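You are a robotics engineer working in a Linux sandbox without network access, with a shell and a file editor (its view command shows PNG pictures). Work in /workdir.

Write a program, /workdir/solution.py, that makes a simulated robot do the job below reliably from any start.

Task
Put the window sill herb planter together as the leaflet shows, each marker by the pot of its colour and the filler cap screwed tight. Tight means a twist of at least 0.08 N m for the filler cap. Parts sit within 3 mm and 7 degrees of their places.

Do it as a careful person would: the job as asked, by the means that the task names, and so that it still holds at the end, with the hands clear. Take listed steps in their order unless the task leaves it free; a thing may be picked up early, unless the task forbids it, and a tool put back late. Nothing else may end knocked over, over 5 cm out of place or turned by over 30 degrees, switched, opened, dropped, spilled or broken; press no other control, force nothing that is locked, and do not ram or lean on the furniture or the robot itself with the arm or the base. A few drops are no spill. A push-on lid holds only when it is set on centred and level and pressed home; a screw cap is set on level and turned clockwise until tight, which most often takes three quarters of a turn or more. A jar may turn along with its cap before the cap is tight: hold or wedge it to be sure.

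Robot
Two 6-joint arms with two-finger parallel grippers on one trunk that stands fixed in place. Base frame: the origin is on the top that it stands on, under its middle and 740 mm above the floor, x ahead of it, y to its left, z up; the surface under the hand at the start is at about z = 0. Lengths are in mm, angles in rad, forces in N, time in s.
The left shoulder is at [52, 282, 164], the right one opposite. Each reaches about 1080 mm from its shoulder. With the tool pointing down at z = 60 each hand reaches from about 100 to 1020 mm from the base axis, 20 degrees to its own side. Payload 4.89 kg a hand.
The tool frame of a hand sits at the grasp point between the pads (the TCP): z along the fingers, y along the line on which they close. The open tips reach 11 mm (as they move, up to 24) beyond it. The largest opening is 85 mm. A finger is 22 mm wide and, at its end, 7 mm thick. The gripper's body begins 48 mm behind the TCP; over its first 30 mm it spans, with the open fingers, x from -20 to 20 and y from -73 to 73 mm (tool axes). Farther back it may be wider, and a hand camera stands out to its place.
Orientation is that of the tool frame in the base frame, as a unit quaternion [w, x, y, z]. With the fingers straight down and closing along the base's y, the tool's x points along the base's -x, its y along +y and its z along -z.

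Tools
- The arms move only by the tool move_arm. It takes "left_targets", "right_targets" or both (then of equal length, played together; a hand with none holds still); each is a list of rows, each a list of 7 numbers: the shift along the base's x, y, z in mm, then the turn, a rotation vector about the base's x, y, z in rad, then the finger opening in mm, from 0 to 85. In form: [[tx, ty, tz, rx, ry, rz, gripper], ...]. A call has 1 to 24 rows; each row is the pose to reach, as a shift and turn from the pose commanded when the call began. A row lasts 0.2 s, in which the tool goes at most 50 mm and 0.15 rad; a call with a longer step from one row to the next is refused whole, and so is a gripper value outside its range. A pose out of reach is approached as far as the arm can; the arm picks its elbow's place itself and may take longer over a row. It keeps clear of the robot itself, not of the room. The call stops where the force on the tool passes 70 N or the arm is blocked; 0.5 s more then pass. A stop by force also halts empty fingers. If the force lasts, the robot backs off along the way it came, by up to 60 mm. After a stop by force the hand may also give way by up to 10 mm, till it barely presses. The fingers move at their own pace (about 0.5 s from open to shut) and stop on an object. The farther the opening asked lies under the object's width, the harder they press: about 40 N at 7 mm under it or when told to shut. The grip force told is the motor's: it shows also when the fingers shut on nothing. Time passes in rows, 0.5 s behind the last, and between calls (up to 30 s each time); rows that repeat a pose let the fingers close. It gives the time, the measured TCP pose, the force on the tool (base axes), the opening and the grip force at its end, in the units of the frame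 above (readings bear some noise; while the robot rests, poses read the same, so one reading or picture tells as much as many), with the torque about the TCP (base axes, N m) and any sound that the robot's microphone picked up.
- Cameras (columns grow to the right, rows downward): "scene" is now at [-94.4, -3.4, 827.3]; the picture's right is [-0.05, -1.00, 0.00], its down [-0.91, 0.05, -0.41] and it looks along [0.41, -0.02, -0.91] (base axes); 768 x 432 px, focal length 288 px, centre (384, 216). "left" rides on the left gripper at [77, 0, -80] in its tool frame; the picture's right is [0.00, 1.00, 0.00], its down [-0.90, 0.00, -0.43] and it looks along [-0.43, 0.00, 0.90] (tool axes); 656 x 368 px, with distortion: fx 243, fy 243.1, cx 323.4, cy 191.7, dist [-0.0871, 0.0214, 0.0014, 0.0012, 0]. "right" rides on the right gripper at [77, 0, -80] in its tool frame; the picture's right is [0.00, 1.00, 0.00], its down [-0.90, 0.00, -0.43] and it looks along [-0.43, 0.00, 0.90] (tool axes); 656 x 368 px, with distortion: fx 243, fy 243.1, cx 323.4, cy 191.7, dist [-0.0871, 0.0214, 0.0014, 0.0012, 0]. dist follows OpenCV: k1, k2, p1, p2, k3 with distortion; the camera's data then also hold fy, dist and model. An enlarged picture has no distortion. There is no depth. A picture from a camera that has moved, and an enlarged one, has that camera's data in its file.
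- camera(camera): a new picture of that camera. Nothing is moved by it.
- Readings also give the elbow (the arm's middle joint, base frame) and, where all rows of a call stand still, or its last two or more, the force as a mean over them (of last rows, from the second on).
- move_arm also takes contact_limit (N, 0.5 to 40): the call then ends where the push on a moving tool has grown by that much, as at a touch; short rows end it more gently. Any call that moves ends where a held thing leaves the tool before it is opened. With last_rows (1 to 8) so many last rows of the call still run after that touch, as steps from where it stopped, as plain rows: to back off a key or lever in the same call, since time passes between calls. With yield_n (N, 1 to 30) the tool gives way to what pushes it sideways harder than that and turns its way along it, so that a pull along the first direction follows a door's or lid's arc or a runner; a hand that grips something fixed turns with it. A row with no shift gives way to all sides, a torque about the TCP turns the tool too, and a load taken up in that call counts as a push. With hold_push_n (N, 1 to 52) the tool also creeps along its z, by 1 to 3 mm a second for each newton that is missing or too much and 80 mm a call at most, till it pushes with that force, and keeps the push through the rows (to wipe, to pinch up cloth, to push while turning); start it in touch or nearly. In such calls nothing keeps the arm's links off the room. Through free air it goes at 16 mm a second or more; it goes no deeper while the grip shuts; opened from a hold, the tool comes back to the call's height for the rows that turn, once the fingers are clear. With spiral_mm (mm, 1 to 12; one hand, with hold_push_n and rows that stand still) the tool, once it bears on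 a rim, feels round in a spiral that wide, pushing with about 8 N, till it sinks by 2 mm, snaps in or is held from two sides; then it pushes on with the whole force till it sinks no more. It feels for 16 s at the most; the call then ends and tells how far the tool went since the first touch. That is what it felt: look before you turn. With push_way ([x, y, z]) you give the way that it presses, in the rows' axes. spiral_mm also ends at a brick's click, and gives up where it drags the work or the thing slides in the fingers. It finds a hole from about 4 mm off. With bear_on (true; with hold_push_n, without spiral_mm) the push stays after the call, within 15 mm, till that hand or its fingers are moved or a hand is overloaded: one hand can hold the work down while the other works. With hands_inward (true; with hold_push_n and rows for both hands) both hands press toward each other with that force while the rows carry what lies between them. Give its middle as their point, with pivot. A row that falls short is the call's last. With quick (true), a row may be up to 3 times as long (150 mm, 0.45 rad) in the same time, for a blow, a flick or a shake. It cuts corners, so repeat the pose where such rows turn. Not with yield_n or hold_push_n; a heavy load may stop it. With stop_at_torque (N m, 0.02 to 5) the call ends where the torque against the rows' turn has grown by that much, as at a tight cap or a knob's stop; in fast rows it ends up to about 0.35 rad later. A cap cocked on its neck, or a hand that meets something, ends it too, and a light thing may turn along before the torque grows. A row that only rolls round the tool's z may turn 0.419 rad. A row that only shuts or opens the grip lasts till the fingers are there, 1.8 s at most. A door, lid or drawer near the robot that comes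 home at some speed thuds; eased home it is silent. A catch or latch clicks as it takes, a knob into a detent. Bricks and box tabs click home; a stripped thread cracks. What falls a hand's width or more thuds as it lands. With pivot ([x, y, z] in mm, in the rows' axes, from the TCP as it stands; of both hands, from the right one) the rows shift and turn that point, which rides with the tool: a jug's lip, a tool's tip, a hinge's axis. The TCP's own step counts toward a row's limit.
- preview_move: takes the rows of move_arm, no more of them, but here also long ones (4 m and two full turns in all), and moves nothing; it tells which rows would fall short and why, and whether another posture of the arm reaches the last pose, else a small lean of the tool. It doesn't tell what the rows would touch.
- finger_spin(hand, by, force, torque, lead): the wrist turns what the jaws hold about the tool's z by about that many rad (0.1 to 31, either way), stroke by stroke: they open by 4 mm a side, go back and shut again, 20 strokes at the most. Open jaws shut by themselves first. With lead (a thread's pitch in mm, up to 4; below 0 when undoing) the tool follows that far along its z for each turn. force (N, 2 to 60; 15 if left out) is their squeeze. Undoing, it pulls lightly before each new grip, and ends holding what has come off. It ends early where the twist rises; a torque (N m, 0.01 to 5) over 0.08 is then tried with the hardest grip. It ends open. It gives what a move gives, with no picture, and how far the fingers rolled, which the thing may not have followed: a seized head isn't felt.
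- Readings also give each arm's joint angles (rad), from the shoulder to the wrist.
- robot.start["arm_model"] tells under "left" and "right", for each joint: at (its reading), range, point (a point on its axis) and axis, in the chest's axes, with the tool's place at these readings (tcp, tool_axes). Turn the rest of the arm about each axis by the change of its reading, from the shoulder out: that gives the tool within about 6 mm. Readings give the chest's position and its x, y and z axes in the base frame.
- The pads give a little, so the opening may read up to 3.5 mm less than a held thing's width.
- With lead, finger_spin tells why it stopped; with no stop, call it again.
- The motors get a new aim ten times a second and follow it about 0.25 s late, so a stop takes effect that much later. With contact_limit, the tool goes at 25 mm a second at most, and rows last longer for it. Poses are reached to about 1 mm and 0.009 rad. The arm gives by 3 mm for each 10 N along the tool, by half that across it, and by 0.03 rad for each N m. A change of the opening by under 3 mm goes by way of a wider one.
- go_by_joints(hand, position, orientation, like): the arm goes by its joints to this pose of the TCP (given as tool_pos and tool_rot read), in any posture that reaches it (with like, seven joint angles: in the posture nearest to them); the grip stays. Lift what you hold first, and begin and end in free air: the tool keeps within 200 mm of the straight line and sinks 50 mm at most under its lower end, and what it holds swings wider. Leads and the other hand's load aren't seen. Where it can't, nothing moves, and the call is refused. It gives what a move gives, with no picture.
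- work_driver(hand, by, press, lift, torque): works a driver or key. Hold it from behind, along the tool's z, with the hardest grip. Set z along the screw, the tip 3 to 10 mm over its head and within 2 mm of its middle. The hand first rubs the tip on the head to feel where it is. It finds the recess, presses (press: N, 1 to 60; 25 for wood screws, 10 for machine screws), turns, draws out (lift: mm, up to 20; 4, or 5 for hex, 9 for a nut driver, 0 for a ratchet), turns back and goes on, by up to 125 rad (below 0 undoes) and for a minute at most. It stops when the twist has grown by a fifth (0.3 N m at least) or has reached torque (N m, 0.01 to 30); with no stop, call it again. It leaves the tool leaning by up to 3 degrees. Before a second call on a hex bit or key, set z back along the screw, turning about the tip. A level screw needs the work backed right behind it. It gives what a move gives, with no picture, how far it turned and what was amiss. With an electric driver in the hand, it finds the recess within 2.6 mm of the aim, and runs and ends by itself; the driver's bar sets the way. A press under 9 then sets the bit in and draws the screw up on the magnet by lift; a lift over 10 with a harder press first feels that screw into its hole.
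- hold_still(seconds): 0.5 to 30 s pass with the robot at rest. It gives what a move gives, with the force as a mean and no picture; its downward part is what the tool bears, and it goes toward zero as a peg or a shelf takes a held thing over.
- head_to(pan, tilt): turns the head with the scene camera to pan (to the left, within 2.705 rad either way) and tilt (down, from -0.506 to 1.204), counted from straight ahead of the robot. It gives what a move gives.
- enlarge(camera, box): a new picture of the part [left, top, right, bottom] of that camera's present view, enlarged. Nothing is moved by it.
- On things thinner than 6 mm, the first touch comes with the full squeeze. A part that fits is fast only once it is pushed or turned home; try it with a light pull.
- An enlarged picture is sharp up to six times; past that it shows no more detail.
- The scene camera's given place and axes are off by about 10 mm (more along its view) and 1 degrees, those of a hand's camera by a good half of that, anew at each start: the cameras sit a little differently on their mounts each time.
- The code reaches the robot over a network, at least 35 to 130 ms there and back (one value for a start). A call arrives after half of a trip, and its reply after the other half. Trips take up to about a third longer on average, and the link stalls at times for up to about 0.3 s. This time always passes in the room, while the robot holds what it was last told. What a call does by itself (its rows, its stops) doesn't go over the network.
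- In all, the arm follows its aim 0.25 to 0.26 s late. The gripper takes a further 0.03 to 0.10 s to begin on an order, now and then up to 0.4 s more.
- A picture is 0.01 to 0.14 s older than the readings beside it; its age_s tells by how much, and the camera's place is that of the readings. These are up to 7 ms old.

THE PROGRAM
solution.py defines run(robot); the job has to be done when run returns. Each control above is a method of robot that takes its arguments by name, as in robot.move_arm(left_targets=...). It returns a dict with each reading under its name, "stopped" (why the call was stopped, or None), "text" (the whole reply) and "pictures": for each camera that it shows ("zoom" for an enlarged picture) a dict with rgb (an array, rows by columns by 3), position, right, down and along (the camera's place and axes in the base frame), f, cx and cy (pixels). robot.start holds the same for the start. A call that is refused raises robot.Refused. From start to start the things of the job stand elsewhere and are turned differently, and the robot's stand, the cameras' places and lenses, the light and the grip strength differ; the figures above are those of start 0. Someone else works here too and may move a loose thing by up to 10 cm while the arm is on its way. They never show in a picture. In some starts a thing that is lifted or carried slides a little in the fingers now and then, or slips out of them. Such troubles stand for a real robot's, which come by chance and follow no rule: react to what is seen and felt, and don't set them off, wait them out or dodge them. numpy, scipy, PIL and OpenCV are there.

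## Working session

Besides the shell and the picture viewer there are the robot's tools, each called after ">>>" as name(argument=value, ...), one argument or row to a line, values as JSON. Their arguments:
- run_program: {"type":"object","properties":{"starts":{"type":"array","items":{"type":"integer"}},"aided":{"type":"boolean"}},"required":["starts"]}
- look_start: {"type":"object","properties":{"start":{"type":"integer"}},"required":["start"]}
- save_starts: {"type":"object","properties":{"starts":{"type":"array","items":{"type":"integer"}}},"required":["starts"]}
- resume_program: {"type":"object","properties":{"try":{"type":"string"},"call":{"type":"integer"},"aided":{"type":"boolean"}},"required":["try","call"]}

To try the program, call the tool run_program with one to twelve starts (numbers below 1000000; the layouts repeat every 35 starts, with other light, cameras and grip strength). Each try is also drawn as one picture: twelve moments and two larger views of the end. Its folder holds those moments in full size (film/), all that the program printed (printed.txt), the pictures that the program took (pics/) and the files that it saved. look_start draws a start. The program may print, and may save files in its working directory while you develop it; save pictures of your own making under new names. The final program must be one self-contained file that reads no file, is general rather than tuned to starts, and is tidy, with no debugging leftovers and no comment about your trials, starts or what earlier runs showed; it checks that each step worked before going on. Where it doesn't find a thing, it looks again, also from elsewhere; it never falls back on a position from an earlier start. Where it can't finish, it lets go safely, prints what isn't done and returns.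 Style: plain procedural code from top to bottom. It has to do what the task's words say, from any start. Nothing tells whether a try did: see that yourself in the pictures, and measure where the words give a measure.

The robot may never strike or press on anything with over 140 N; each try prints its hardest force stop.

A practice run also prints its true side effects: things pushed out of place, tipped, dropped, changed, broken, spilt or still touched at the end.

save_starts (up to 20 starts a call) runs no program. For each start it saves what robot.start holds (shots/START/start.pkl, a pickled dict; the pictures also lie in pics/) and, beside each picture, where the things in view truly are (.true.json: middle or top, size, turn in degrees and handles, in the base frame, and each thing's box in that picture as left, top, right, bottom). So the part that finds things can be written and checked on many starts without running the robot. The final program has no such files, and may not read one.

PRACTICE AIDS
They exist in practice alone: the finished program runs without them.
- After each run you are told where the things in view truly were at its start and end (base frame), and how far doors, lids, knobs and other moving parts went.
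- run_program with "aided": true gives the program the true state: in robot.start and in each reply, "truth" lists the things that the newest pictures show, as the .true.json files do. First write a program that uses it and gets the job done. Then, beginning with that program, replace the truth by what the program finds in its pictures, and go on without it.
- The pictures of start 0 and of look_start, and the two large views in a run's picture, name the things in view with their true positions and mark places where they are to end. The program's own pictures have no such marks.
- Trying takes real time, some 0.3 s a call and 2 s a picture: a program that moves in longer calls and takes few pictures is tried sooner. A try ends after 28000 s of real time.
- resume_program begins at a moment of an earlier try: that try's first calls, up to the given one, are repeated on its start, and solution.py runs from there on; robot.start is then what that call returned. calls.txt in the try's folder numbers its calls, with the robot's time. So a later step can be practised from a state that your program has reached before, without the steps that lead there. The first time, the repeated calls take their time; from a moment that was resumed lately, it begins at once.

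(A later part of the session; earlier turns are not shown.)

View /workdir/v/m.png

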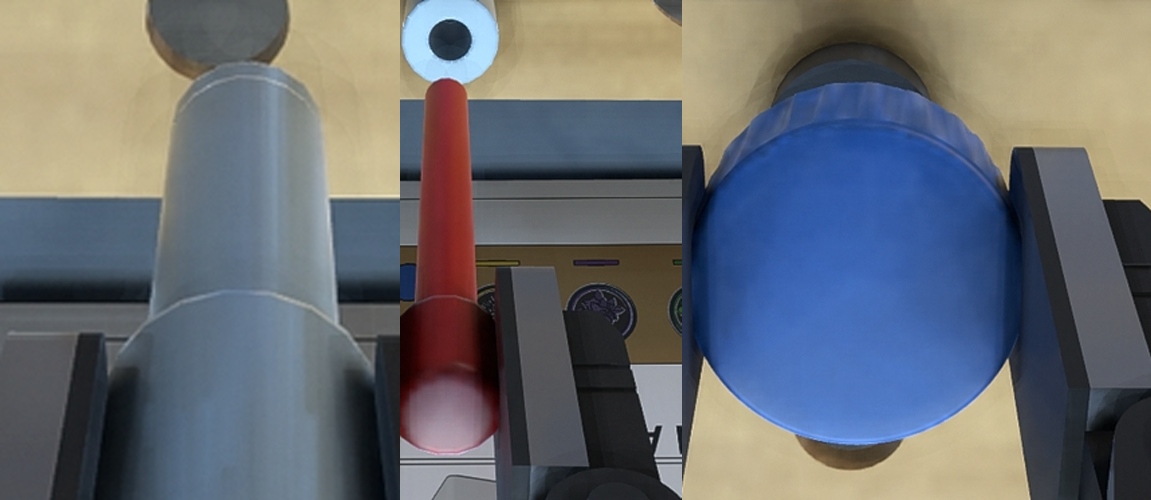

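```bash
cd /workdir && wc -l src/*.py
```

```text
  173 src/a_shapes.py
  328 src/b_vision.py
  261 src/c_motion.py
  414 src/d_job.py
   77 src/dev.py
 1253 total
```

```bash
cd /workdir && cat src/a_shapes.py
```

```text
"""Puts the window sill herb planter together in the order of its leaflet.

Lengths are in mm, angles in rad, and poses are 4 x 4 matrices in the base frame.
Every part is a dict with its kind and its pose as last seen by a hand camera.
"""
from types import SimpleNamespace

import cv2
import numpy as np
from scipy.spatial.transform import Rotation

HANDS = ("left", "right")
HERBS = ("basil", "sage", "chives")
now = SimpleNamespace()


class Trouble(Exception):
    """A step did not work."""


# ---------------------------------------------------------------- poses

def pose_at(x=0.0, y=0.0, z=0.0, yaw=0.0):
    return twist([x, y, z, 0, 0, yaw])


def twist(step):
    """The pose that a shift and a rotation vector describe."""
    pose = np.eye(4)
    pose[:3, :3] = Rotation.from_rotvec(step[3:]).as_matrix()
    pose[:3, 3] = step[:3]
    return pose


def inverse(pose):
    return np.linalg.inv(pose)


def apply(pose, points):
    return np.asarray(points, float) @ pose[:3, :3].T + pose[:3, 3]


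def shifted(pose, x=0.0, y=0.0, z=0.0):
    return pose_at(x, y, z) @ pose


def turn_between(first, second):
    return Rotation.from_matrix(second[:3, :3] @ first[:3, :3].T).as_rotvec()


def distance(first, second):
    return np.linalg.norm(first[:3, 3] - second[:3, 3])


def yaw_of(pose):
    return np.arctan2(pose[1, 0], pose[0, 0])


def tilt_of(pose):
    return np.arccos(np.clip(pose[2, 2], -1, 1))


def wrap(angle):
    return (angle + np.pi) % (2 * np.pi) - np.pi


def ramp(value, low, high):
    return np.clip((value - low) / (high - low), 0, 1)


# ---------------------------------------------------------------- shapes

def spaced(low, high, gap):
    return np.linspace(low, high, int(np.ceil((high - low) / gap)) + 1)


def circle(radius, z, x=0.0, y=0.0, count=48):
    angle = np.arange(count) * 2 * np.pi / count
    return np.column_stack([x + radius * np.cos(angle), y + radius * np.sin(angle), np.full(count, z)])


def cone(foot_radius, top_radius, foot, top, x=0.0, y=0.0):
    """Points on the skin of an upright, cut-off cone."""
    return np.vstack([circle(np.interp(z, (foot, top), (foot_radius, top_radius)), z, x, y)
                      for z in spaced(foot, top, 10)])


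def block(length, width, foot, top):
    """Points on the sides and the top of a box."""
    grid = np.meshgrid(spaced(-length / 2, length / 2, 8), spaced(-width / 2, width / 2, 8), spaced(foot, top, 10))
    x, y, z = (axis.ravel() for axis in grid)
    return np.column_stack([x, y, z])[(abs(x) == length / 2) | (abs(y) == width / 2) | (z == top)]


def round_hole(radius, z, x=0.0, y=0.0, count=32):
    """Points on the edge of a hole, each with the way that leads off the material."""
    points = circle(radius, z, x, y, count)
    return np.hstack([points, ([x, y, z] - points) / radius])


def square_edge(length, width, z, x=0.0, y=0.0, outward=1, gap=7, share=0.92):
    """Points on the edge of a rectangle, each with the way that leads off the material."""
    rows = []
    for side in (-1, 1):
        rows += [[x + u, y + side * width / 2, z, 0, side * outward, 0]
                 for u in spaced(-length / 2, length / 2, gap) * share]
        rows += [[x + side * length / 2, y + v, z, side * outward, 0, 0]
                 for v in spaced(-width / 2, width / 2, gap / 2) * share]
    return np.array(rows)


# Places on the lid, from the middle of its top, and on the holder, from the middle of its foot.
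HERB_X = {"basil": -106, "sage": -30, "chives": 46}
POT_Y, SLOT_Y, GAUGE, NECK = 10, -34, (113, 26), (113, -18)
LID_TOP = 72
MARKER_SOCKETS = {"chives": (-55, -30, 10), "basil": (0, -30, 10), "sage": (55, -30, 10)}
TUBE_SOCKET, STICK_SOCKET = (-35, 30, 8), (35, 30, 8)

LID_EDGES = np.vstack([square_edge(300, 100, 0), round_hole(8.4, 0, *GAUGE, count=20)]
                      + [round_hole(23.4, 0, x, POT_Y) for x in HERB_X.values()]
                      + [square_edge(12.8, 4.4, 0, x, SLOT_Y, -1, gap=4, share=0.6) for x in HERB_X.values()])

# body: convex pieces whose silhouette has the colour; extra: pieces that only take room;
# edges: sharp edges and the measure that falls across them.
SHAPES = {
    "trough": dict(colour="white", body=[], extra=[block(300, 100, 0, 66)],
                   edges=(square_edge(300, 100, 66, share=0.8), "bright")),
    "lid": dict(colour="wood", body=[], extra=[block(300, 100, -6, 0), block(291, 91, -13, -6), cone(11.4, 11.4, 0, 12, *NECK)],
                edges=(LID_EDGES, "bright")),
    "holder": dict(colour="wood", body=[block(170, 110, 0, 28)], extra=[]),
    "cap": dict(colour="blue", body=[cone(15.7, 15.7, 0, 16)], extra=[]),
    "tube": dict(colour="pale", body=[cone(8, 8, 0, 53), cone(10.3, 10.3, 53, 81)], extra=[],
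                 edges=(np.vstack([round_hole(4.6, 81), round_hole(10, 81) * [1, 1, 1, -1, -1, 1]]), "glossy")),
    "stick": dict(colour="red", body=[cone(4, 4, 0, 77), np.vstack([circle(4, 77), cone(6.3, 6.3, 80, 95)])], extra=[]),
    "cup": dict(colour="dark", body=[cone(18, 23, 0, 44), cone(26, 26, 44, 59)], extra=[],
                edges=(round_hole(20.5, 59, count=64), "lit")),
}
for herb, colour, height in zip(HERBS, ("green", "purple", "yellow"), (102, 102, 114)):
    SHAPES[herb + " pot"] = dict(colour=colour, body=[cone(15, 20, 0, 50), cone(23, 23, 50, 64)],
                                 extra=[cone(14, 18, 66, height)])
    SHAPES[herb + " marker"] = dict(colour=colour, body=[block(12, 4, 0, 18), block(34, 4, 18, 40)], extra=[])


def pieces(part):
    shape = SHAPES[part["kind"]]
    return [apply(part["pose"], piece) for piece in shape["body"] + shape["extra"]]


def skin(part):
    return np.vstack(pieces(part))


def fingertip(opening):
    """How far the fingertips reach beyond the TCP."""
    return np.sqrt(57.5 ** 2 - (opening / 2 - 5.5) ** 2) - 33


def hand_boxes(opening):
    """The gripper, its camera and the wrist as boxes in the tool frame: rows of lowest and highest corner."""
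    tip, inner = fingertip(opening), opening / 2
    finger = np.array([[[-11, inner, tip - 8], [11, inner + 7.5, tip]],
                       [[-11, inner, tip - 30], [11, inner + 15, tip - 8]],
                       [[-15, inner, tip - 46], [15, inner + 22, tip - 30]],
                       [[-20, 0, -78], [20, max(62, inner + 32), tip - 46]]])
    finger[3, 0, 1] = 0.7 * inner
    mirrored = np.sort(finger * [1, -1, 1], axis=1)
    rest = [[[-20, -45, -78], [20, 45, -48]], [[-44, -44, -190], [44, 44, -78]],
            [[44, -24, -115], [97, 24, -62]], [[-62, -62, -300], [62, 62, -190]]]
    return np.vstack([finger, mirrored, rest])


def box_corners(box):
    return np.array(np.meshgrid(*box.T)).reshape(3, -1).T
```

```bash
cd /workdir && cat src/b_vision.py
```

```text
# ---------------------------------------------------------------- pictures

TABLE_COLOUR = np.array([74.0, 101.0, 132.0])
WHOLE_VIEW = [0, 0, 656, 368]


def tone(rgb, name):
    """How much each pixel, balanced on the table's colour, is of the named kind (about 0 to 1)."""
    red, green, blue = (rgb[..., channel] + 5 for channel in range(3))
    warm, cool = np.log(red / green), np.log(blue / green)
    if name == "bright":
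        return red / 200
    if name == "glossy":
        return blue / 200
    if name == "lit":
        return np.log(green) / 2
    if name == "black":
        return ramp(blue, 55, 25)
    if name == "dark":
        return ramp(blue, 130, 40)
    if name == "white":
        return ramp(red, 50, 90) * ramp(warm, -0.24, -0.14) * ramp(cool, -0.22, -0.12) * ramp(cool, 0.22, 0.12)
    if name == "wood":
        return ramp(warm - cool, -0.1, 0.25) * ramp(red, 40, 80)
    if name == "pale":
        return ramp(cool - warm, -0.2, 0.25)
    if name == "blue":
        return ramp(cool - warm, 0.2, 1.2)
    if name == "red":
        return ramp(warm, 0.2, 0.5) * ramp(cool, 0.45, 0.25)
    if name == "green":
        return ramp(warm, -0.15, -0.4) * ramp(cool, 0.05, -0.25)
    if name == "purple":
        return ramp(warm, -0.22, 0.0) * ramp(cool, 0.15, 0.38)
    if name == "yellow":
        return ramp(cool + warm, -0.25, -0.55) * ramp(warm, -0.35, -0.15) * ramp(cool, -0.3, -0.55)
    return ramp(warm, -0.14, -0.22) * ramp(warm, -0.6, -0.5) * ramp(cool, 0.1, 0.17) * ramp(cool, 0.5, 0.42)


def camera_frame(picture):
    axes, _, back = np.linalg.svd(np.column_stack([picture["right"], picture["down"], picture["along"]]))
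    frame = pose_at(*picture["position"])
    frame[:3, :3] = axes @ back
    return frame


def new_shot(hand, picture, tool_pose, opening):
    shot = dict(hand=hand, frame=camera_frame(picture), f=picture["f"], tool=tool_pose, opening=opening,
                centre=np.array([picture["cx"], picture["cy"]]) - 0.5, rgb=picture["rgb"].astype(np.float32))
    if hand not in now.gain:
        now.gain[hand] = TABLE_COLOUR / table_colour(shot)
    shot["rgb"] *= now.gain[hand]
    return shot


def table_colour(shot):
    """The colour that this camera gives the table."""
    spots = np.array([[x, y, 0] for x in range(0, 480, 6) for y in range(-400, 400, 6)])
    pixels = project(shot, spots)
    colours = sample(shot["rgb"], pixels[lookup(free_view(shot), pixels)]) + 5
    chroma = np.log(colours[:, ::2] / colours[:, 1:2])
    bluish = chroma[:, 1] - chroma[:, 0]
    return np.median(colours[abs(bluish - np.percentile(bluish, 75)) < 0.12], axis=0) - 5


def eye(shot):
    return shot["frame"] @ now.mount[shot["hand"]]


def project(shot, points):
    seen = apply(inverse(eye(shot)), points)
    return shot["f"] * seen[..., :2] / np.maximum(seen[..., 2:], 5) + shot["centre"]


def sample(image, pixels):
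    grid = pixels.astype(np.float32).reshape(-1, pixels.shape[-2] if pixels.ndim > 2 else 1, 2)
    values = cv2.remap(image, grid, None, cv2.INTER_LINEAR, borderMode=cv2.BORDER_REPLICATE)
    return values.reshape(pixels.shape[:-1] + image.shape[2:])


def lookup(mask, pixels):
    """The mask at these pixels; False outside of the picture."""
    column, row = np.moveaxis(np.rint(pixels).astype(int), -1, 0)
    inside = (column >= 0) & (column < mask.shape[1]) & (row >= 0) & (row < mask.shape[0])
    return inside & (mask[row * inside, column * inside] > 0)


def paint(mask, shot, points, value, rim=0):
    """Fills the outline of a convex piece, widened by rim pixels."""
    outline = cv2.convexHull(np.rint(project(shot, points).clip(-9000, 9000)).astype(np.int32))
    cv2.fillConvexPoly(mask, outline, value)
    if rim >= 1:
        cv2.polylines(mask, [outline], True, value, int(2 * rim))
    return mask


def free_view(shot):
    """Where the hand's own fingers leave the view free."""
    mask = np.ones(shot["rgb"].shape[:2], np.uint8)
    slack = np.array([[-1, 0, -1], [1, 0, 1]]) if shot["hand"] in now.calibrated else np.array([[-7], [7]])
    for box in hand_boxes(shot["opening"] + 1)[:9]:
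        paint(mask, shot, apply(shot["tool"], box_corners(box + slack)), 0)
    return mask


# ---------------------------------------------------------------- fitting a shape to pictures

def silhouette(part, shot):
    """Points on the part's silhouette, and the way out of it in the picture."""
    solids = pieces(part)
    outlines = [project(shot, solid) for solid in solids]
    hulls = [cv2.convexHull(pixels.astype(np.float32), returnPoints=False).ravel() for pixels in outlines]
    points, ways = [], []
    for index in range(len(SHAPES[part["kind"]]["body"])):
        solid, pixels, hull = solids[index], outlines[index], hulls[index]
        others = [outlines[k][hulls[k]].astype(np.float32) for k in range(len(solids)) if k != index]
        sides = pixels[np.roll(hull, -1)] - pixels[hull]
        lengths = np.linalg.norm(sides, axis=1)
        along = (np.arange(64) + 0.5) / 64 * lengths.sum()
        side = np.searchsorted(np.cumsum(lengths), along)
        share = (np.cumsum(lengths)[side] - along) / lengths[side]
        spots = solid[hull[side]] * share[:, None] + solid[np.roll(hull, -1)[side]] * (1 - share[:, None])
        outward = sides[side, ::-1] * [1, -1] / lengths[side, None]
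        bare = [all(cv2.pointPolygonTest(other, tuple(pixel), False) < 0 for other in others)
                for pixel in project(shot, spots) + outward * 0.5]
        points.append(spots[bare])
        ways.append(outward[bare])
    return np.vstack(points), np.vstack(ways)


def sharp_edges(part, shot):
    """Points on the part's sharp edges, and the way off the material in the picture."""
    edges, pose = SHAPES[part["kind"]]["edges"][0], part["pose"]
    points = apply(pose, edges[:, :3])
    pixels = project(shot, points)
    along = project(shot, apply(pose, edges[:, :3] + np.cross(edges[:, 3:], [0, 0, 0.1]))) - pixels
    outward = along[:, ::-1] * [1, -1] / (np.linalg.norm(along, axis=1, keepdims=True) + 1e-9)
    facing = (eye(shot)[:3, 3] - points) @ pose[:3, 2] > 15
    return points[facing], outward[facing]


def cover(part, shot):
    """For each pixel, the height of what stands before the part there."""
    top = np.where(free_view(shot) > 0, -1000, 1000).astype(np.float32)
    solids = [solid for other in now.parts if other is not part.get("self", part) and other["pose"] is not None
              for solid in pieces(other)]
    for solid in solids:
        height = solid[:, 2].max()
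        if height < eye(shot)[2, 3] - 20:
            top = np.maximum(top, paint(np.full_like(top, -1000), shot, solid, height))
    return top


def measure_edges(part, shot, top, reach):
    """Seeks the picture's edges within reach of the shape's.

    Gives the shape's points, the normals of the planes through the camera and the edges found,
    each point's distance from its plane in mm and in pixels, and how many points were in view."""
    shape, camera = SHAPES[part["kind"]], eye(shot)
    groups = [(*silhouette(part, shot), shape["colour"])] if shape["body"] else []
    if "edges" in shape:
        groups.append((*sharp_edges(part, shot), shape["edges"][1]))
    found, in_view = [], 0
    for points, outward, colour in groups:
        pixels = project(shot, points)
        shown = lookup(np.ones_like(top[6:, 6:]), pixels - 3)
        if shown.any():
            shown &= sample(top, pixels) < points[:, 2] + 3
        if not shown.any():
            continue
        points, outward, pixels = points[shown], outward[shown], pixels[shown]
        in_view += len(points)
        scale = shot["f"] / np.median(apply(inverse(camera), points)[:, 2])
        span = max(reach * scale, 2.5)
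        step = max(span / 14, 0.4)
        half = max(2, round(max(1.2, 0.3 * scale) / step))
        offsets = np.arange(-round(span / step) - 2 * half, round(span / step) + 2 * half + 1) * step
        profile = sample(shot["rgb"], pixels[:, None] + outward[:, None] * offsets[:, None])
        level = tone(profile, colour)
        fall = level[:, :-4 * half] + level[:, half:-3 * half] - level[:, 3 * half:-half] - level[:, 4 * half:]
        change = sum(np.linalg.norm(profile[:, 2 * half - k:-2 * half - k] - profile[:, 2 * half + k:len(offsets) - 2 * half + k], axis=2)
                     for k in range(1, half + 1))
        strength = change * np.sqrt(np.maximum(fall, 0))
        rows, best = np.arange(len(points)), strength[:, 1:-1].argmax(axis=1) + 1
        before, peak, after = (strength[rows, best + k] for k in (-1, 0, 1))
        real = (peak >= np.maximum(before, after)) & (fall[rows, best] > 0.2)
        offset = offsets[best + 2 * half] + step * 0.5 * (before - after) / np.minimum(before - 2 * peak + after, -1e-6)
        line = np.column_stack([outward * shot["f"], -((pixels - shot["centre"]) * outward).sum(axis=1) - offset])
        normals = line / np.linalg.norm(line, axis=1, keepdims=True) @ camera[:3, :3].T
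        miss = ((points - camera[:3, 3]) * normals).sum(axis=1)
        found.append(np.column_stack([points, normals, miss, offset])[real])
    found = np.vstack(found + [np.zeros((0, 8))])
    return found[:, :3], found[:, 3:6], found[:, 6], found[:, 7], in_view


def sensitivity(points, normals, frame):
    """How the points' distances change with a small twist in the frame."""
    return np.hstack([normals @ frame[:3, :3], np.cross(points - frame[:3, 3], normals) @ frame[:3, :3]])


def robust_step(rows, miss, spread, so_far, scale, trust=500.0):
    """The step that best removes the misses, where each unknown is likely to stay within its spread."""
    step, prior = np.zeros(len(spread)), 1 / (np.asarray(spread) + 1e-6) ** 2
    for _ in range(5):
        weighted = rows.T * trust / max(len(miss), 1) / (1 + ((miss + rows @ step) / scale) ** 2)
        step = -np.linalg.solve(weighted @ rows + np.diag(prior), weighted @ miss + prior * so_far)
    return step


def fit(part, shots, spread, frame=None, reach=10, start=None):
    """The pose in which the part matches the shots best, and the share of its outline that agrees.

    The spread tells how freely it may shift and turn along the axes of the frame. A seventh
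    unknown lets blur widen the whole outline, so that this is not taken for nearness."""
    trial = dict(part, self=part, pose=part["pose"] if start is None else start)
    frame = pose_at(*trial["pose"][:3, 3]) if frame is None else frame
    covers, so_far = [cover(trial, shot) for shot in shots], np.zeros(7)
    for span in [r for r in (18, 14, 10, 7, 5, 3.5, 2.5) if r <= reach] + [1.8, 1.2, 1.2]:
        found = [measure_edges(trial, shot, top, span) for shot, top in zip(shots, covers)]
        points, normals, miss, pixels = (np.concatenate([f[k] for f in found]) for k in range(4))
        rows = np.column_stack([sensitivity(points, normals, frame), np.ones(len(miss))])
        step = robust_step(rows, miss + so_far[6], [*spread, 0.3], so_far, max(span / 5, 0.3))
        trial["pose"] = frame @ twist(step[:6]) @ inverse(frame) @ trial["pose"]
        frame, so_far = frame @ twist(step[:6]), so_far + step
    agree = np.sum((abs(miss) < 0.7) | (abs(pixels) < 1))
    return trial["pose"], agree / max(sum(f[4] for f in found), 40)


def fit_mount(hand, lid, shots):
    """Finds how the camera sits on its hand, along with the lid's place, from views out of several sides."""
    spread = [9, 9, 0, 0, 0, 0.1] + [6] * 3 + [0.02] * 3
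    views = [fit(lid, [shot], [20, 20, 8, 0.02, 0.02, 0.1], reach=14)[0] for shot in shots]
    mount, so_far = np.zeros(6), np.zeros(12)
    anchors = [apply(inverse(eye(shot)) @ view, LID_EDGES[::5, :3]) for shot, view in zip(shots, views)]
    for span in (0, 0, 0, 3.5, 2.5, 1.8, 1.2, 1.2):
        rows, misses = [], []
        for shot, anchor in zip(shots, anchors):
            if span:
                points, normals, miss = measure_edges(lid, shot, cover(lid, shot), span)[:3]
            else:
                points = np.tile(apply(lid["pose"], LID_EDGES[::5, :3]), (2, 1))
                normals = np.vstack([np.cross(anchor, axis) for axis in np.eye(3)[:2]]) @ eye(shot)[:3, :3].T
                normals /= np.linalg.norm(normals, axis=1, keepdims=True)
                miss = ((points - eye(shot)[:3, 3]) * normals).sum(axis=1)
            rows.append(np.hstack([sensitivity(points, normals, lid["pose"]), -sensitivity(points, normals, eye(shot))]))
            misses.append(miss)
        step = robust_step(np.vstack(rows), np.concatenate(misses), spread, so_far, max(span / 6, 0.25) if span else 5, 5000)
        so_far += step
        lid["pose"] = lid["pose"] @ twist(step[:6])
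        now.mount[hand] = now.mount[hand] @ twist(step[6:])
    return min(fit(lid, [shot], np.zeros(6), reach=1)[1] for shot in shots)


# ---------------------------------------------------------------- searching the table

CELL, MAP_X, MAP_Y = 3.0, np.arange(-90, 720, 3.0), np.arange(-600, 690, 3.0)
MAP = np.stack(np.meshgrid(MAP_X, MAP_Y, indexing="ij"), axis=-1)
ROOM_X, ROOM_Y = np.arange(-200, 851, 10), np.arange(-700, 751, 10)


def overhead(shots, colour, z, hidden):
    """A map of how much the shots show of the colour at height z, leaving out the hidden parts."""
    total, weights = np.zeros(MAP.shape[:2]), np.zeros(MAP.shape[:2])
    spots = np.dstack([MAP, np.full(MAP.shape[:2], z)])
    for shot in shots:
        level = tone(shot["rgb"], colour).astype(np.float32)
        for part in hidden:
            for solid in pieces(part):
                paint(level, shot, solid, 0.4 if colour == "blue" else 0, rim=2)
        pixels, ray = project(shot, spots), eye(shot)[:3, 3] - spots
        weight = lookup(free_view(shot), pixels) * (ray[..., 2] / np.linalg.norm(ray, axis=2)) ** 4
        total += weight * sample(level, pixels)
        weights += weight
    return (total / (weights + 0.05)).astype(np.float32)


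def stencil(kind, attitude):
    """Weights that favour the part's plan and the lack of its colour around it."""
    size = 2 * int(np.ptp(skin(dict(kind=kind, pose=attitude))[:, :2], axis=0).max() * 0.55 / CELL + 8) + 1
    inside = np.zeros((size, size), np.uint8)
    for solid in SHAPES[kind]["body"] or SHAPES[kind]["extra"]:
        plan = apply(attitude, solid)[:, 1::-1] / CELL + size // 2
        cv2.fillConvexPoly(inside, cv2.convexHull(np.rint(plan * 16).astype(np.int32)), 1, shift=4)
    if kind == "cup" and attitude[2, 2] > 0.9:
        inside = cv2.erode(inside, cv2.getStructuringElement(cv2.MORPH_ELLIPSE, (5, 5)))
    around = cv2.dilate(inside, cv2.getStructuringElement(cv2.MORPH_ELLIPSE, (11, 11))) - inside
    weights = inside / inside.sum() - around / around.sum()
    if kind == "lid":
        holes = np.zeros_like(inside)
        for x in HERB_X.values():
            middle = apply(attitude, [x, POT_Y, 0])[1::-1] / CELL + size // 2
            cv2.circle(holes, tuple(np.rint(middle).astype(int).tolist()), round(20 / CELL), 1, -1)
        weights = weights / 2 + (inside - holes) / (inside - holes).sum() / 2 - holes / holes.sum() / 2
    return weights.astype(np.float32)


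def candidates(part, shots, attitudes, colour, z, count=4):
    """The likeliest poses of the part on the table, each with its score."""
    hidden = [other for other in now.parts if other is not part and other["pose"] is not None]
    level = overhead(shots, colour, z, hidden)
    best, choice = np.full(level.shape, -1, np.float32), np.zeros(level.shape, int)
    for index, attitude in enumerate(attitudes):
        score = cv2.filter2D(level, -1, stencil(part["kind"], attitude), borderType=cv2.BORDER_CONSTANT)
        choice[score > best] = index
        best = np.maximum(best, score)
    found = []
    for _ in range(count):
        cell = np.unravel_index(best.argmax(), best.shape)
        found.append((best[cell], shifted(attitudes[choice[cell]], *MAP[cell])))
        best[np.linalg.norm(MAP - MAP[cell], axis=2) < 45] = -1
    return found


def carve(shots):
    """The height up to which the shots leave room for something unknown, in cells of 10 mm."""
    levels = np.arange(10, 281, 10)
    spots = np.stack(np.meshgrid(ROOM_X, ROOM_Y, levels, indexing="ij"), axis=-1).astype(np.float32)
    filled = np.ones(spots.shape[:3], bool)
    for shot in shots:
        clear = (tone(cv2.blur(shot["rgb"], (3, 3)), "table") > 0.4).astype(np.uint8)
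        for part in now.parts:
            for solid in pieces(part) if part["pose"] is not None else []:
                paint(clear, shot, solid, 1, rim=5)
        clear = cv2.morphologyEx(clear, cv2.MORPH_OPEN, np.ones((4, 4), np.uint8))
        filled &= ~lookup(clear * free_view(shot), project(shot, spots))
    return (np.cumprod(filled, axis=2) * levels).max(axis=2).astype(np.float32)
```

```bash
cd /workdir && cat src/c_motion.py
```

```text
# ---------------------------------------------------------------- moving

POINTING_DOWN = np.diag([-1.0, 1.0, -1.0, 1.0])
SIDE = {"left": 1, "right": -1}
ARM_BASE = {hand: np.array([60.0, 420.0 * side]) for hand, side in SIDE.items()}


def note(reply):
    """Keeps a reply's readings and lets carried parts follow their carriers."""
    now.readings.update(reply)
    follow_carriers()
    return reply


def follow_carriers():
    for part in now.parts:
        carrier = part["carrier"]
        if carrier is not None:
            base = tool(carrier) if isinstance(carrier, str) else carrier["pose"]
            part["pose"] = None if base is None else base @ part["offset"]


def attach(part, carrier, offset=None):
    part.update(carrier=carrier, offset=offset)
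    follow_carriers()


def held_by(hand):
    return next((part for part in now.parts if part["carrier"] == hand), None)


def tool(hand):
    pose = pose_at(*now.readings[hand + "_tool_pos"])
    pose[:3, :3] = Rotation.from_quat(np.roll(now.readings[hand + "_tool_rot"], -1)).as_matrix()
    return pose


def opening_of(hand):
    return now.readings[hand + "_width"]


def hand_pose(point, yaw, lean=0.0):
    """The tool pointing down; at yaw 0 its camera is on the robot's side, and a lean moves the wrist away from it."""
    return pose_at(*point, yaw) @ twist([0, 0, 0, 0, lean, 0]) @ POINTING_DOWN


def heading(pose):
    return np.arctan2(-pose[0, 1], pose[1, 1])


def wrist_spot(hand, pose):
    return apply(pose, [0, 0, -242])[:2] - ARM_BASE[hand]


def middle_yaw(hand, pose):
    """The yaw at which the last joint stands in the middle of its range."""
    x, y = wrist_spot(hand, pose)
    return np.arctan2(y, x) + SIDE[hand] * np.arcsin(134 / max(np.hypot(x, y), 200))


def wrist_turn(hand, pose):
    return wrap(heading(pose) - middle_yaw(hand, pose))


def between(hand, first, last, stride=45.0):
    """Poses from the first to the last, turning the way that the wrist has room for."""
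    yaws = [middle_yaw(hand, pose) + wrist_turn(hand, pose) for pose in (first, last)]
    leans = [turn_between(POINTING_DOWN, pose_at(yaw=-yaw) @ pose) for yaw, pose in zip(yaws, (first, last))]
    ends = np.array([[*pose[:3, 3], yaw, *lean] for pose, yaw, lean in zip((first, last), yaws, leans)])
    turn = abs(yaws[1] - yaws[0]) + np.linalg.norm(leans[1] - leans[0])
    count = max(1, int(np.ceil(max(distance(first, last) / stride, turn / 0.14))))
    return [pose_at(*row[:4]) @ twist([0, 0, 0, *row[4:]]) @ POINTING_DOWN for row in np.linspace(*ends, count + 1)[1:]]


def rows_for(hand, poses):
    rows, turn = [], np.zeros(3)
    for pose in poses:
        short = turn_between(now.aim[hand], pose)
        long = short * (1 - 2 * np.pi / max(np.linalg.norm(short), 1e-9))
        turn = short if np.linalg.norm(short - turn) < np.linalg.norm(long - turn) + 1e-6 or not short.any() else long
        rows.append([float(value) for value in (*(pose[:3, 3] - now.aim[hand][:3, 3]), *turn, now.grip[hand])])
    return rows


def in_reach(hand, poses):
    keys = [poses[int(round(index))] for index in np.linspace(0, len(poses) - 1, min(len(poses), 24))]
    return "every row is in reach" in now.robot.preview_move(**{hand + "_targets": rows_for(hand, keys)})["text"]


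def follow(hand, poses, **options):
    """Moves through the poses; tells whether it was stopped on the way."""
    for first in range(0, len(poses), 21):
        stretch = poses[first:first + 21]
        reply = note(now.robot.move_arm(**{hand + "_targets": rows_for(hand, stretch)}, **options))
        off = distance(tool(hand), stretch[-1]) + 150 * np.linalg.norm(turn_between(tool(hand), stretch[-1]))
        now.aim[hand] = tool(hand) if reply["stopped"] or off > 7 or "hold_push_n" in options else stretch[-1]
        check_hold(hand)
        if reply["stopped"]:
            return True
        if off > 15 and "hold_push_n" not in options:
            raise Trouble(f"the {hand} hand fell short of its way")
    return False


def check_hold(hand):
    part = held_by(hand)
    if part is not None and opening_of(hand) < 2.5:
        attach(part, None)
        part["pose"] = None
        raise Trouble(f"the {part['kind']} left the fingers")


def move(hand, poses):
    if follow(hand, poses):
        raise Trouble(f"the {hand} hand was stopped: {now.readings['stopped']}")


def set_grip(hand, opening):
    now.grip[hand] = opening
    follow(hand, [now.aim[hand]] * 2)


def rise(hand, height):
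    move(hand, between(hand, now.aim[hand], shifted(now.aim[hand], z=height)))


def feel_down(hand, depth, force, stride=4.0):
    """Lowers the hand by the depth or until it touches; tells whether it touched."""
    poses = between(hand, now.aim[hand], shifted(now.aim[hand], z=-depth), stride)
    return follow(hand, poses, contact_limit=force)


def settle(hand, goal, point=(0, 0, 0), within=0.6):
    """Moves to the goal, then corrects until a point of the tool frame is where the goal puts it."""
    move(hand, between(hand, now.aim[hand], goal, stride=25))
    correct(hand, goal, point, within)


def correct(hand, goal, point=(0, 0, 0), within=0.6):
    for _ in range(3):
        miss = apply(goal, point) - apply(tool(hand), point)
        if abs(miss[:2]).max() < within and abs(miss[2]) < 2 * within:
            return
        move(hand, [shifted(now.aim[hand], *miss)])


def skyline(skipped):
    """The height of everything on the table, widened by a safety margin."""
    height = now.unknown.copy()
    for part in now.parts:
        if part["pose"] is not None and part is not skipped and not isinstance(part["carrier"], str):
            points = skin(part)
            np.maximum.at(height, room_cells(points), points[:, 2])
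    return cv2.dilate(height, cv2.getStructuringElement(cv2.MORPH_ELLIPSE, (7, 7)))


def room_cells(points):
    return tuple(np.clip(np.rint((points[..., k] - axis[0]) / 10).astype(int), 0, len(axis) - 1)
                 for k, axis in enumerate((ROOM_X, ROOM_Y)))


def route(hand, start, goal, detour=False):
    """Poses up from the start, over everything on the way and down to the goal."""
    load = held_by(hand)
    bulk = [box_corners(box) for box in hand_boxes(opening_of(hand) if load else now.grip[hand])]
    bulk = np.vstack(bulk + ([apply(inverse(tool(hand)), skin(load)[::3])] if load else []))
    stops = [start, goal]
    if detour:
        stops.insert(1, hand_pose([350, 130 * SIDE[hand], 0], heading(goal)))
    stops = [shifted(stop, z=-stop[2, 3]) for stop in stops]
    across = [pose for first, last in zip(stops, stops[1:]) for pose in between(hand, first, last)]
    swept = np.array([apply(pose, bulk) for pose in stops[:1] + across])
    level = max((np.maximum(skyline(load)[room_cells(swept)], 115) + 20 - swept[..., 2]).max(), goal[2, 3])
    up = between(hand, start, shifted(stops[0], z=level)) if start[2, 3] < level - 1 else []
    heights = np.linspace(max(start[2, 3], level), level, len(across) + 1)[1:]
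    corners = [start] + up + [shifted(pose, z=z) for pose, z in zip(across, heights)] + [goal]
    return [pose for first, last in zip(corners, corners[1:]) for pose in between(hand, first, last, stride=48)]


def open_route(hand, goal):
    """A route to the goal that the arm can follow, or None."""
    for detour in (False, True):
        poses = route(hand, now.aim[hand], goal, detour)
        if in_reach(hand, poses):
            return poses
    return None


def travel(hand, goal):
    make_room_for(hand)
    poses = open_route(hand, goal)
    if poses is None:
        raise Trouble(f"the {hand} arm finds no way")
    now.busy.add(hand)
    move(hand, poses)


def make_room_for(hand):
    for other in now.busy - {hand}:
        park(other)


def park(hand):
    rest = hand_pose([350, 470 * SIDE[hand], 340], 0)
    move(hand, open_route(hand, rest) or route(hand, now.aim[hand], rest, detour=True))
    now.busy.discard(hand)


def obstacles_near(point, skipped):
    """Clouds of points on the things round a point, each with how much a touch would matter."""
    solid = now.unknown[..., None] >= np.arange(10, 281, 10)
    inner = cv2.erode(solid.astype(np.uint8), np.ones((3, 3), np.uint8)) & np.roll(solid, -1, axis=2)
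    unknown = np.argwhere(solid & (inner == 0)) * 10.0 + [ROOM_X[0], ROOM_Y[0], 10]
    clouds = [(unknown, 0.3)] + [(skin(part), 1.0) for part in now.parts if part["pose"] is not None and part is not skipped]
    clouds = [(cloud[np.linalg.norm(cloud[:, :2] - point[:2], axis=1) < 230], weight) for cloud, weight in clouds]
    return [(cloud.astype(np.float32), weight) for cloud, weight in clouds if len(cloud)]


def crowding(pose, opening, obstacles):
    """A cost that grows as the hand in this pose comes close to things."""
    boxes = hand_boxes(opening)
    middles, halves = boxes.mean(axis=1), (boxes[:, 1] - boxes[:, 0]) / 2
    cost = 0.0
    for cloud, weight in obstacles:
        points = apply(inverse(pose), cloud)
        points = points[(abs(points[:, 0]) < 115) & (abs(points[:, 1]) < 95) & (points[:, 2] < 45)]
        if len(points):
            gaps = abs(points[:, None] - middles) - halves
            gap = (np.linalg.norm(np.maximum(gaps, 0), axis=2) + np.minimum(gaps.max(axis=2), 0)).min()
            cost += weight * (max(16 - gap, 0) ** 2 / 25 + 6 * max(3 - gap, 0))
    return cost


def strain(hand, pose):
    """A cost that grows as the pose comes close to the limits of the arm."""
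    reach = np.linalg.norm(wrist_spot(hand, pose))
    turn = abs(wrist_turn(hand, pose))
    return turn ** 2 / 3 + 300 * max(turn - 2.7, 0) + max(275 - reach, 0) ** 2 / 100 + max(reach - 500, 0) / 20


def shoot(hand, points=None):
    """A picture from the hand's camera, enlarged on the points if there are any."""
    box = WHOLE_VIEW
    if points is not None:
        lens = now.lens[hand]
        seen = apply(inverse(tool(hand) @ lens["place"] @ now.mount[hand]), points)
        flat = (seen[:, :2] / np.maximum(seen[:, 2:], 20)).clip(-1.5, 1.5)
        spread = (flat ** 2).sum(axis=1, keepdims=True)
        pixels = flat * (1 + lens["dist"][0] * spread + lens["dist"][1] * spread ** 2) * lens["f"] + [lens["cx"], lens["cy"]]
        low = (pixels.min(axis=0) - 10).clip(0, [546, 298])
        box = [int(value) for value in (*low, *np.maximum(pixels.max(axis=0) + 10, low + [110, 70]).clip(0, [656, 368]))]
    reply = note(now.robot.enlarge(camera=hand, box=box))
    return new_shot(hand, reply["pictures"]["zoom"], tool(hand), opening_of(hand))


def surroundings(part, margin):
    """The corners of a box round the part."""
    points = skin(part)
    return box_corners(np.array([points.min(axis=0) - [margin, margin, 0], points.max(axis=0) + [margin, margin, 0]]))
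```

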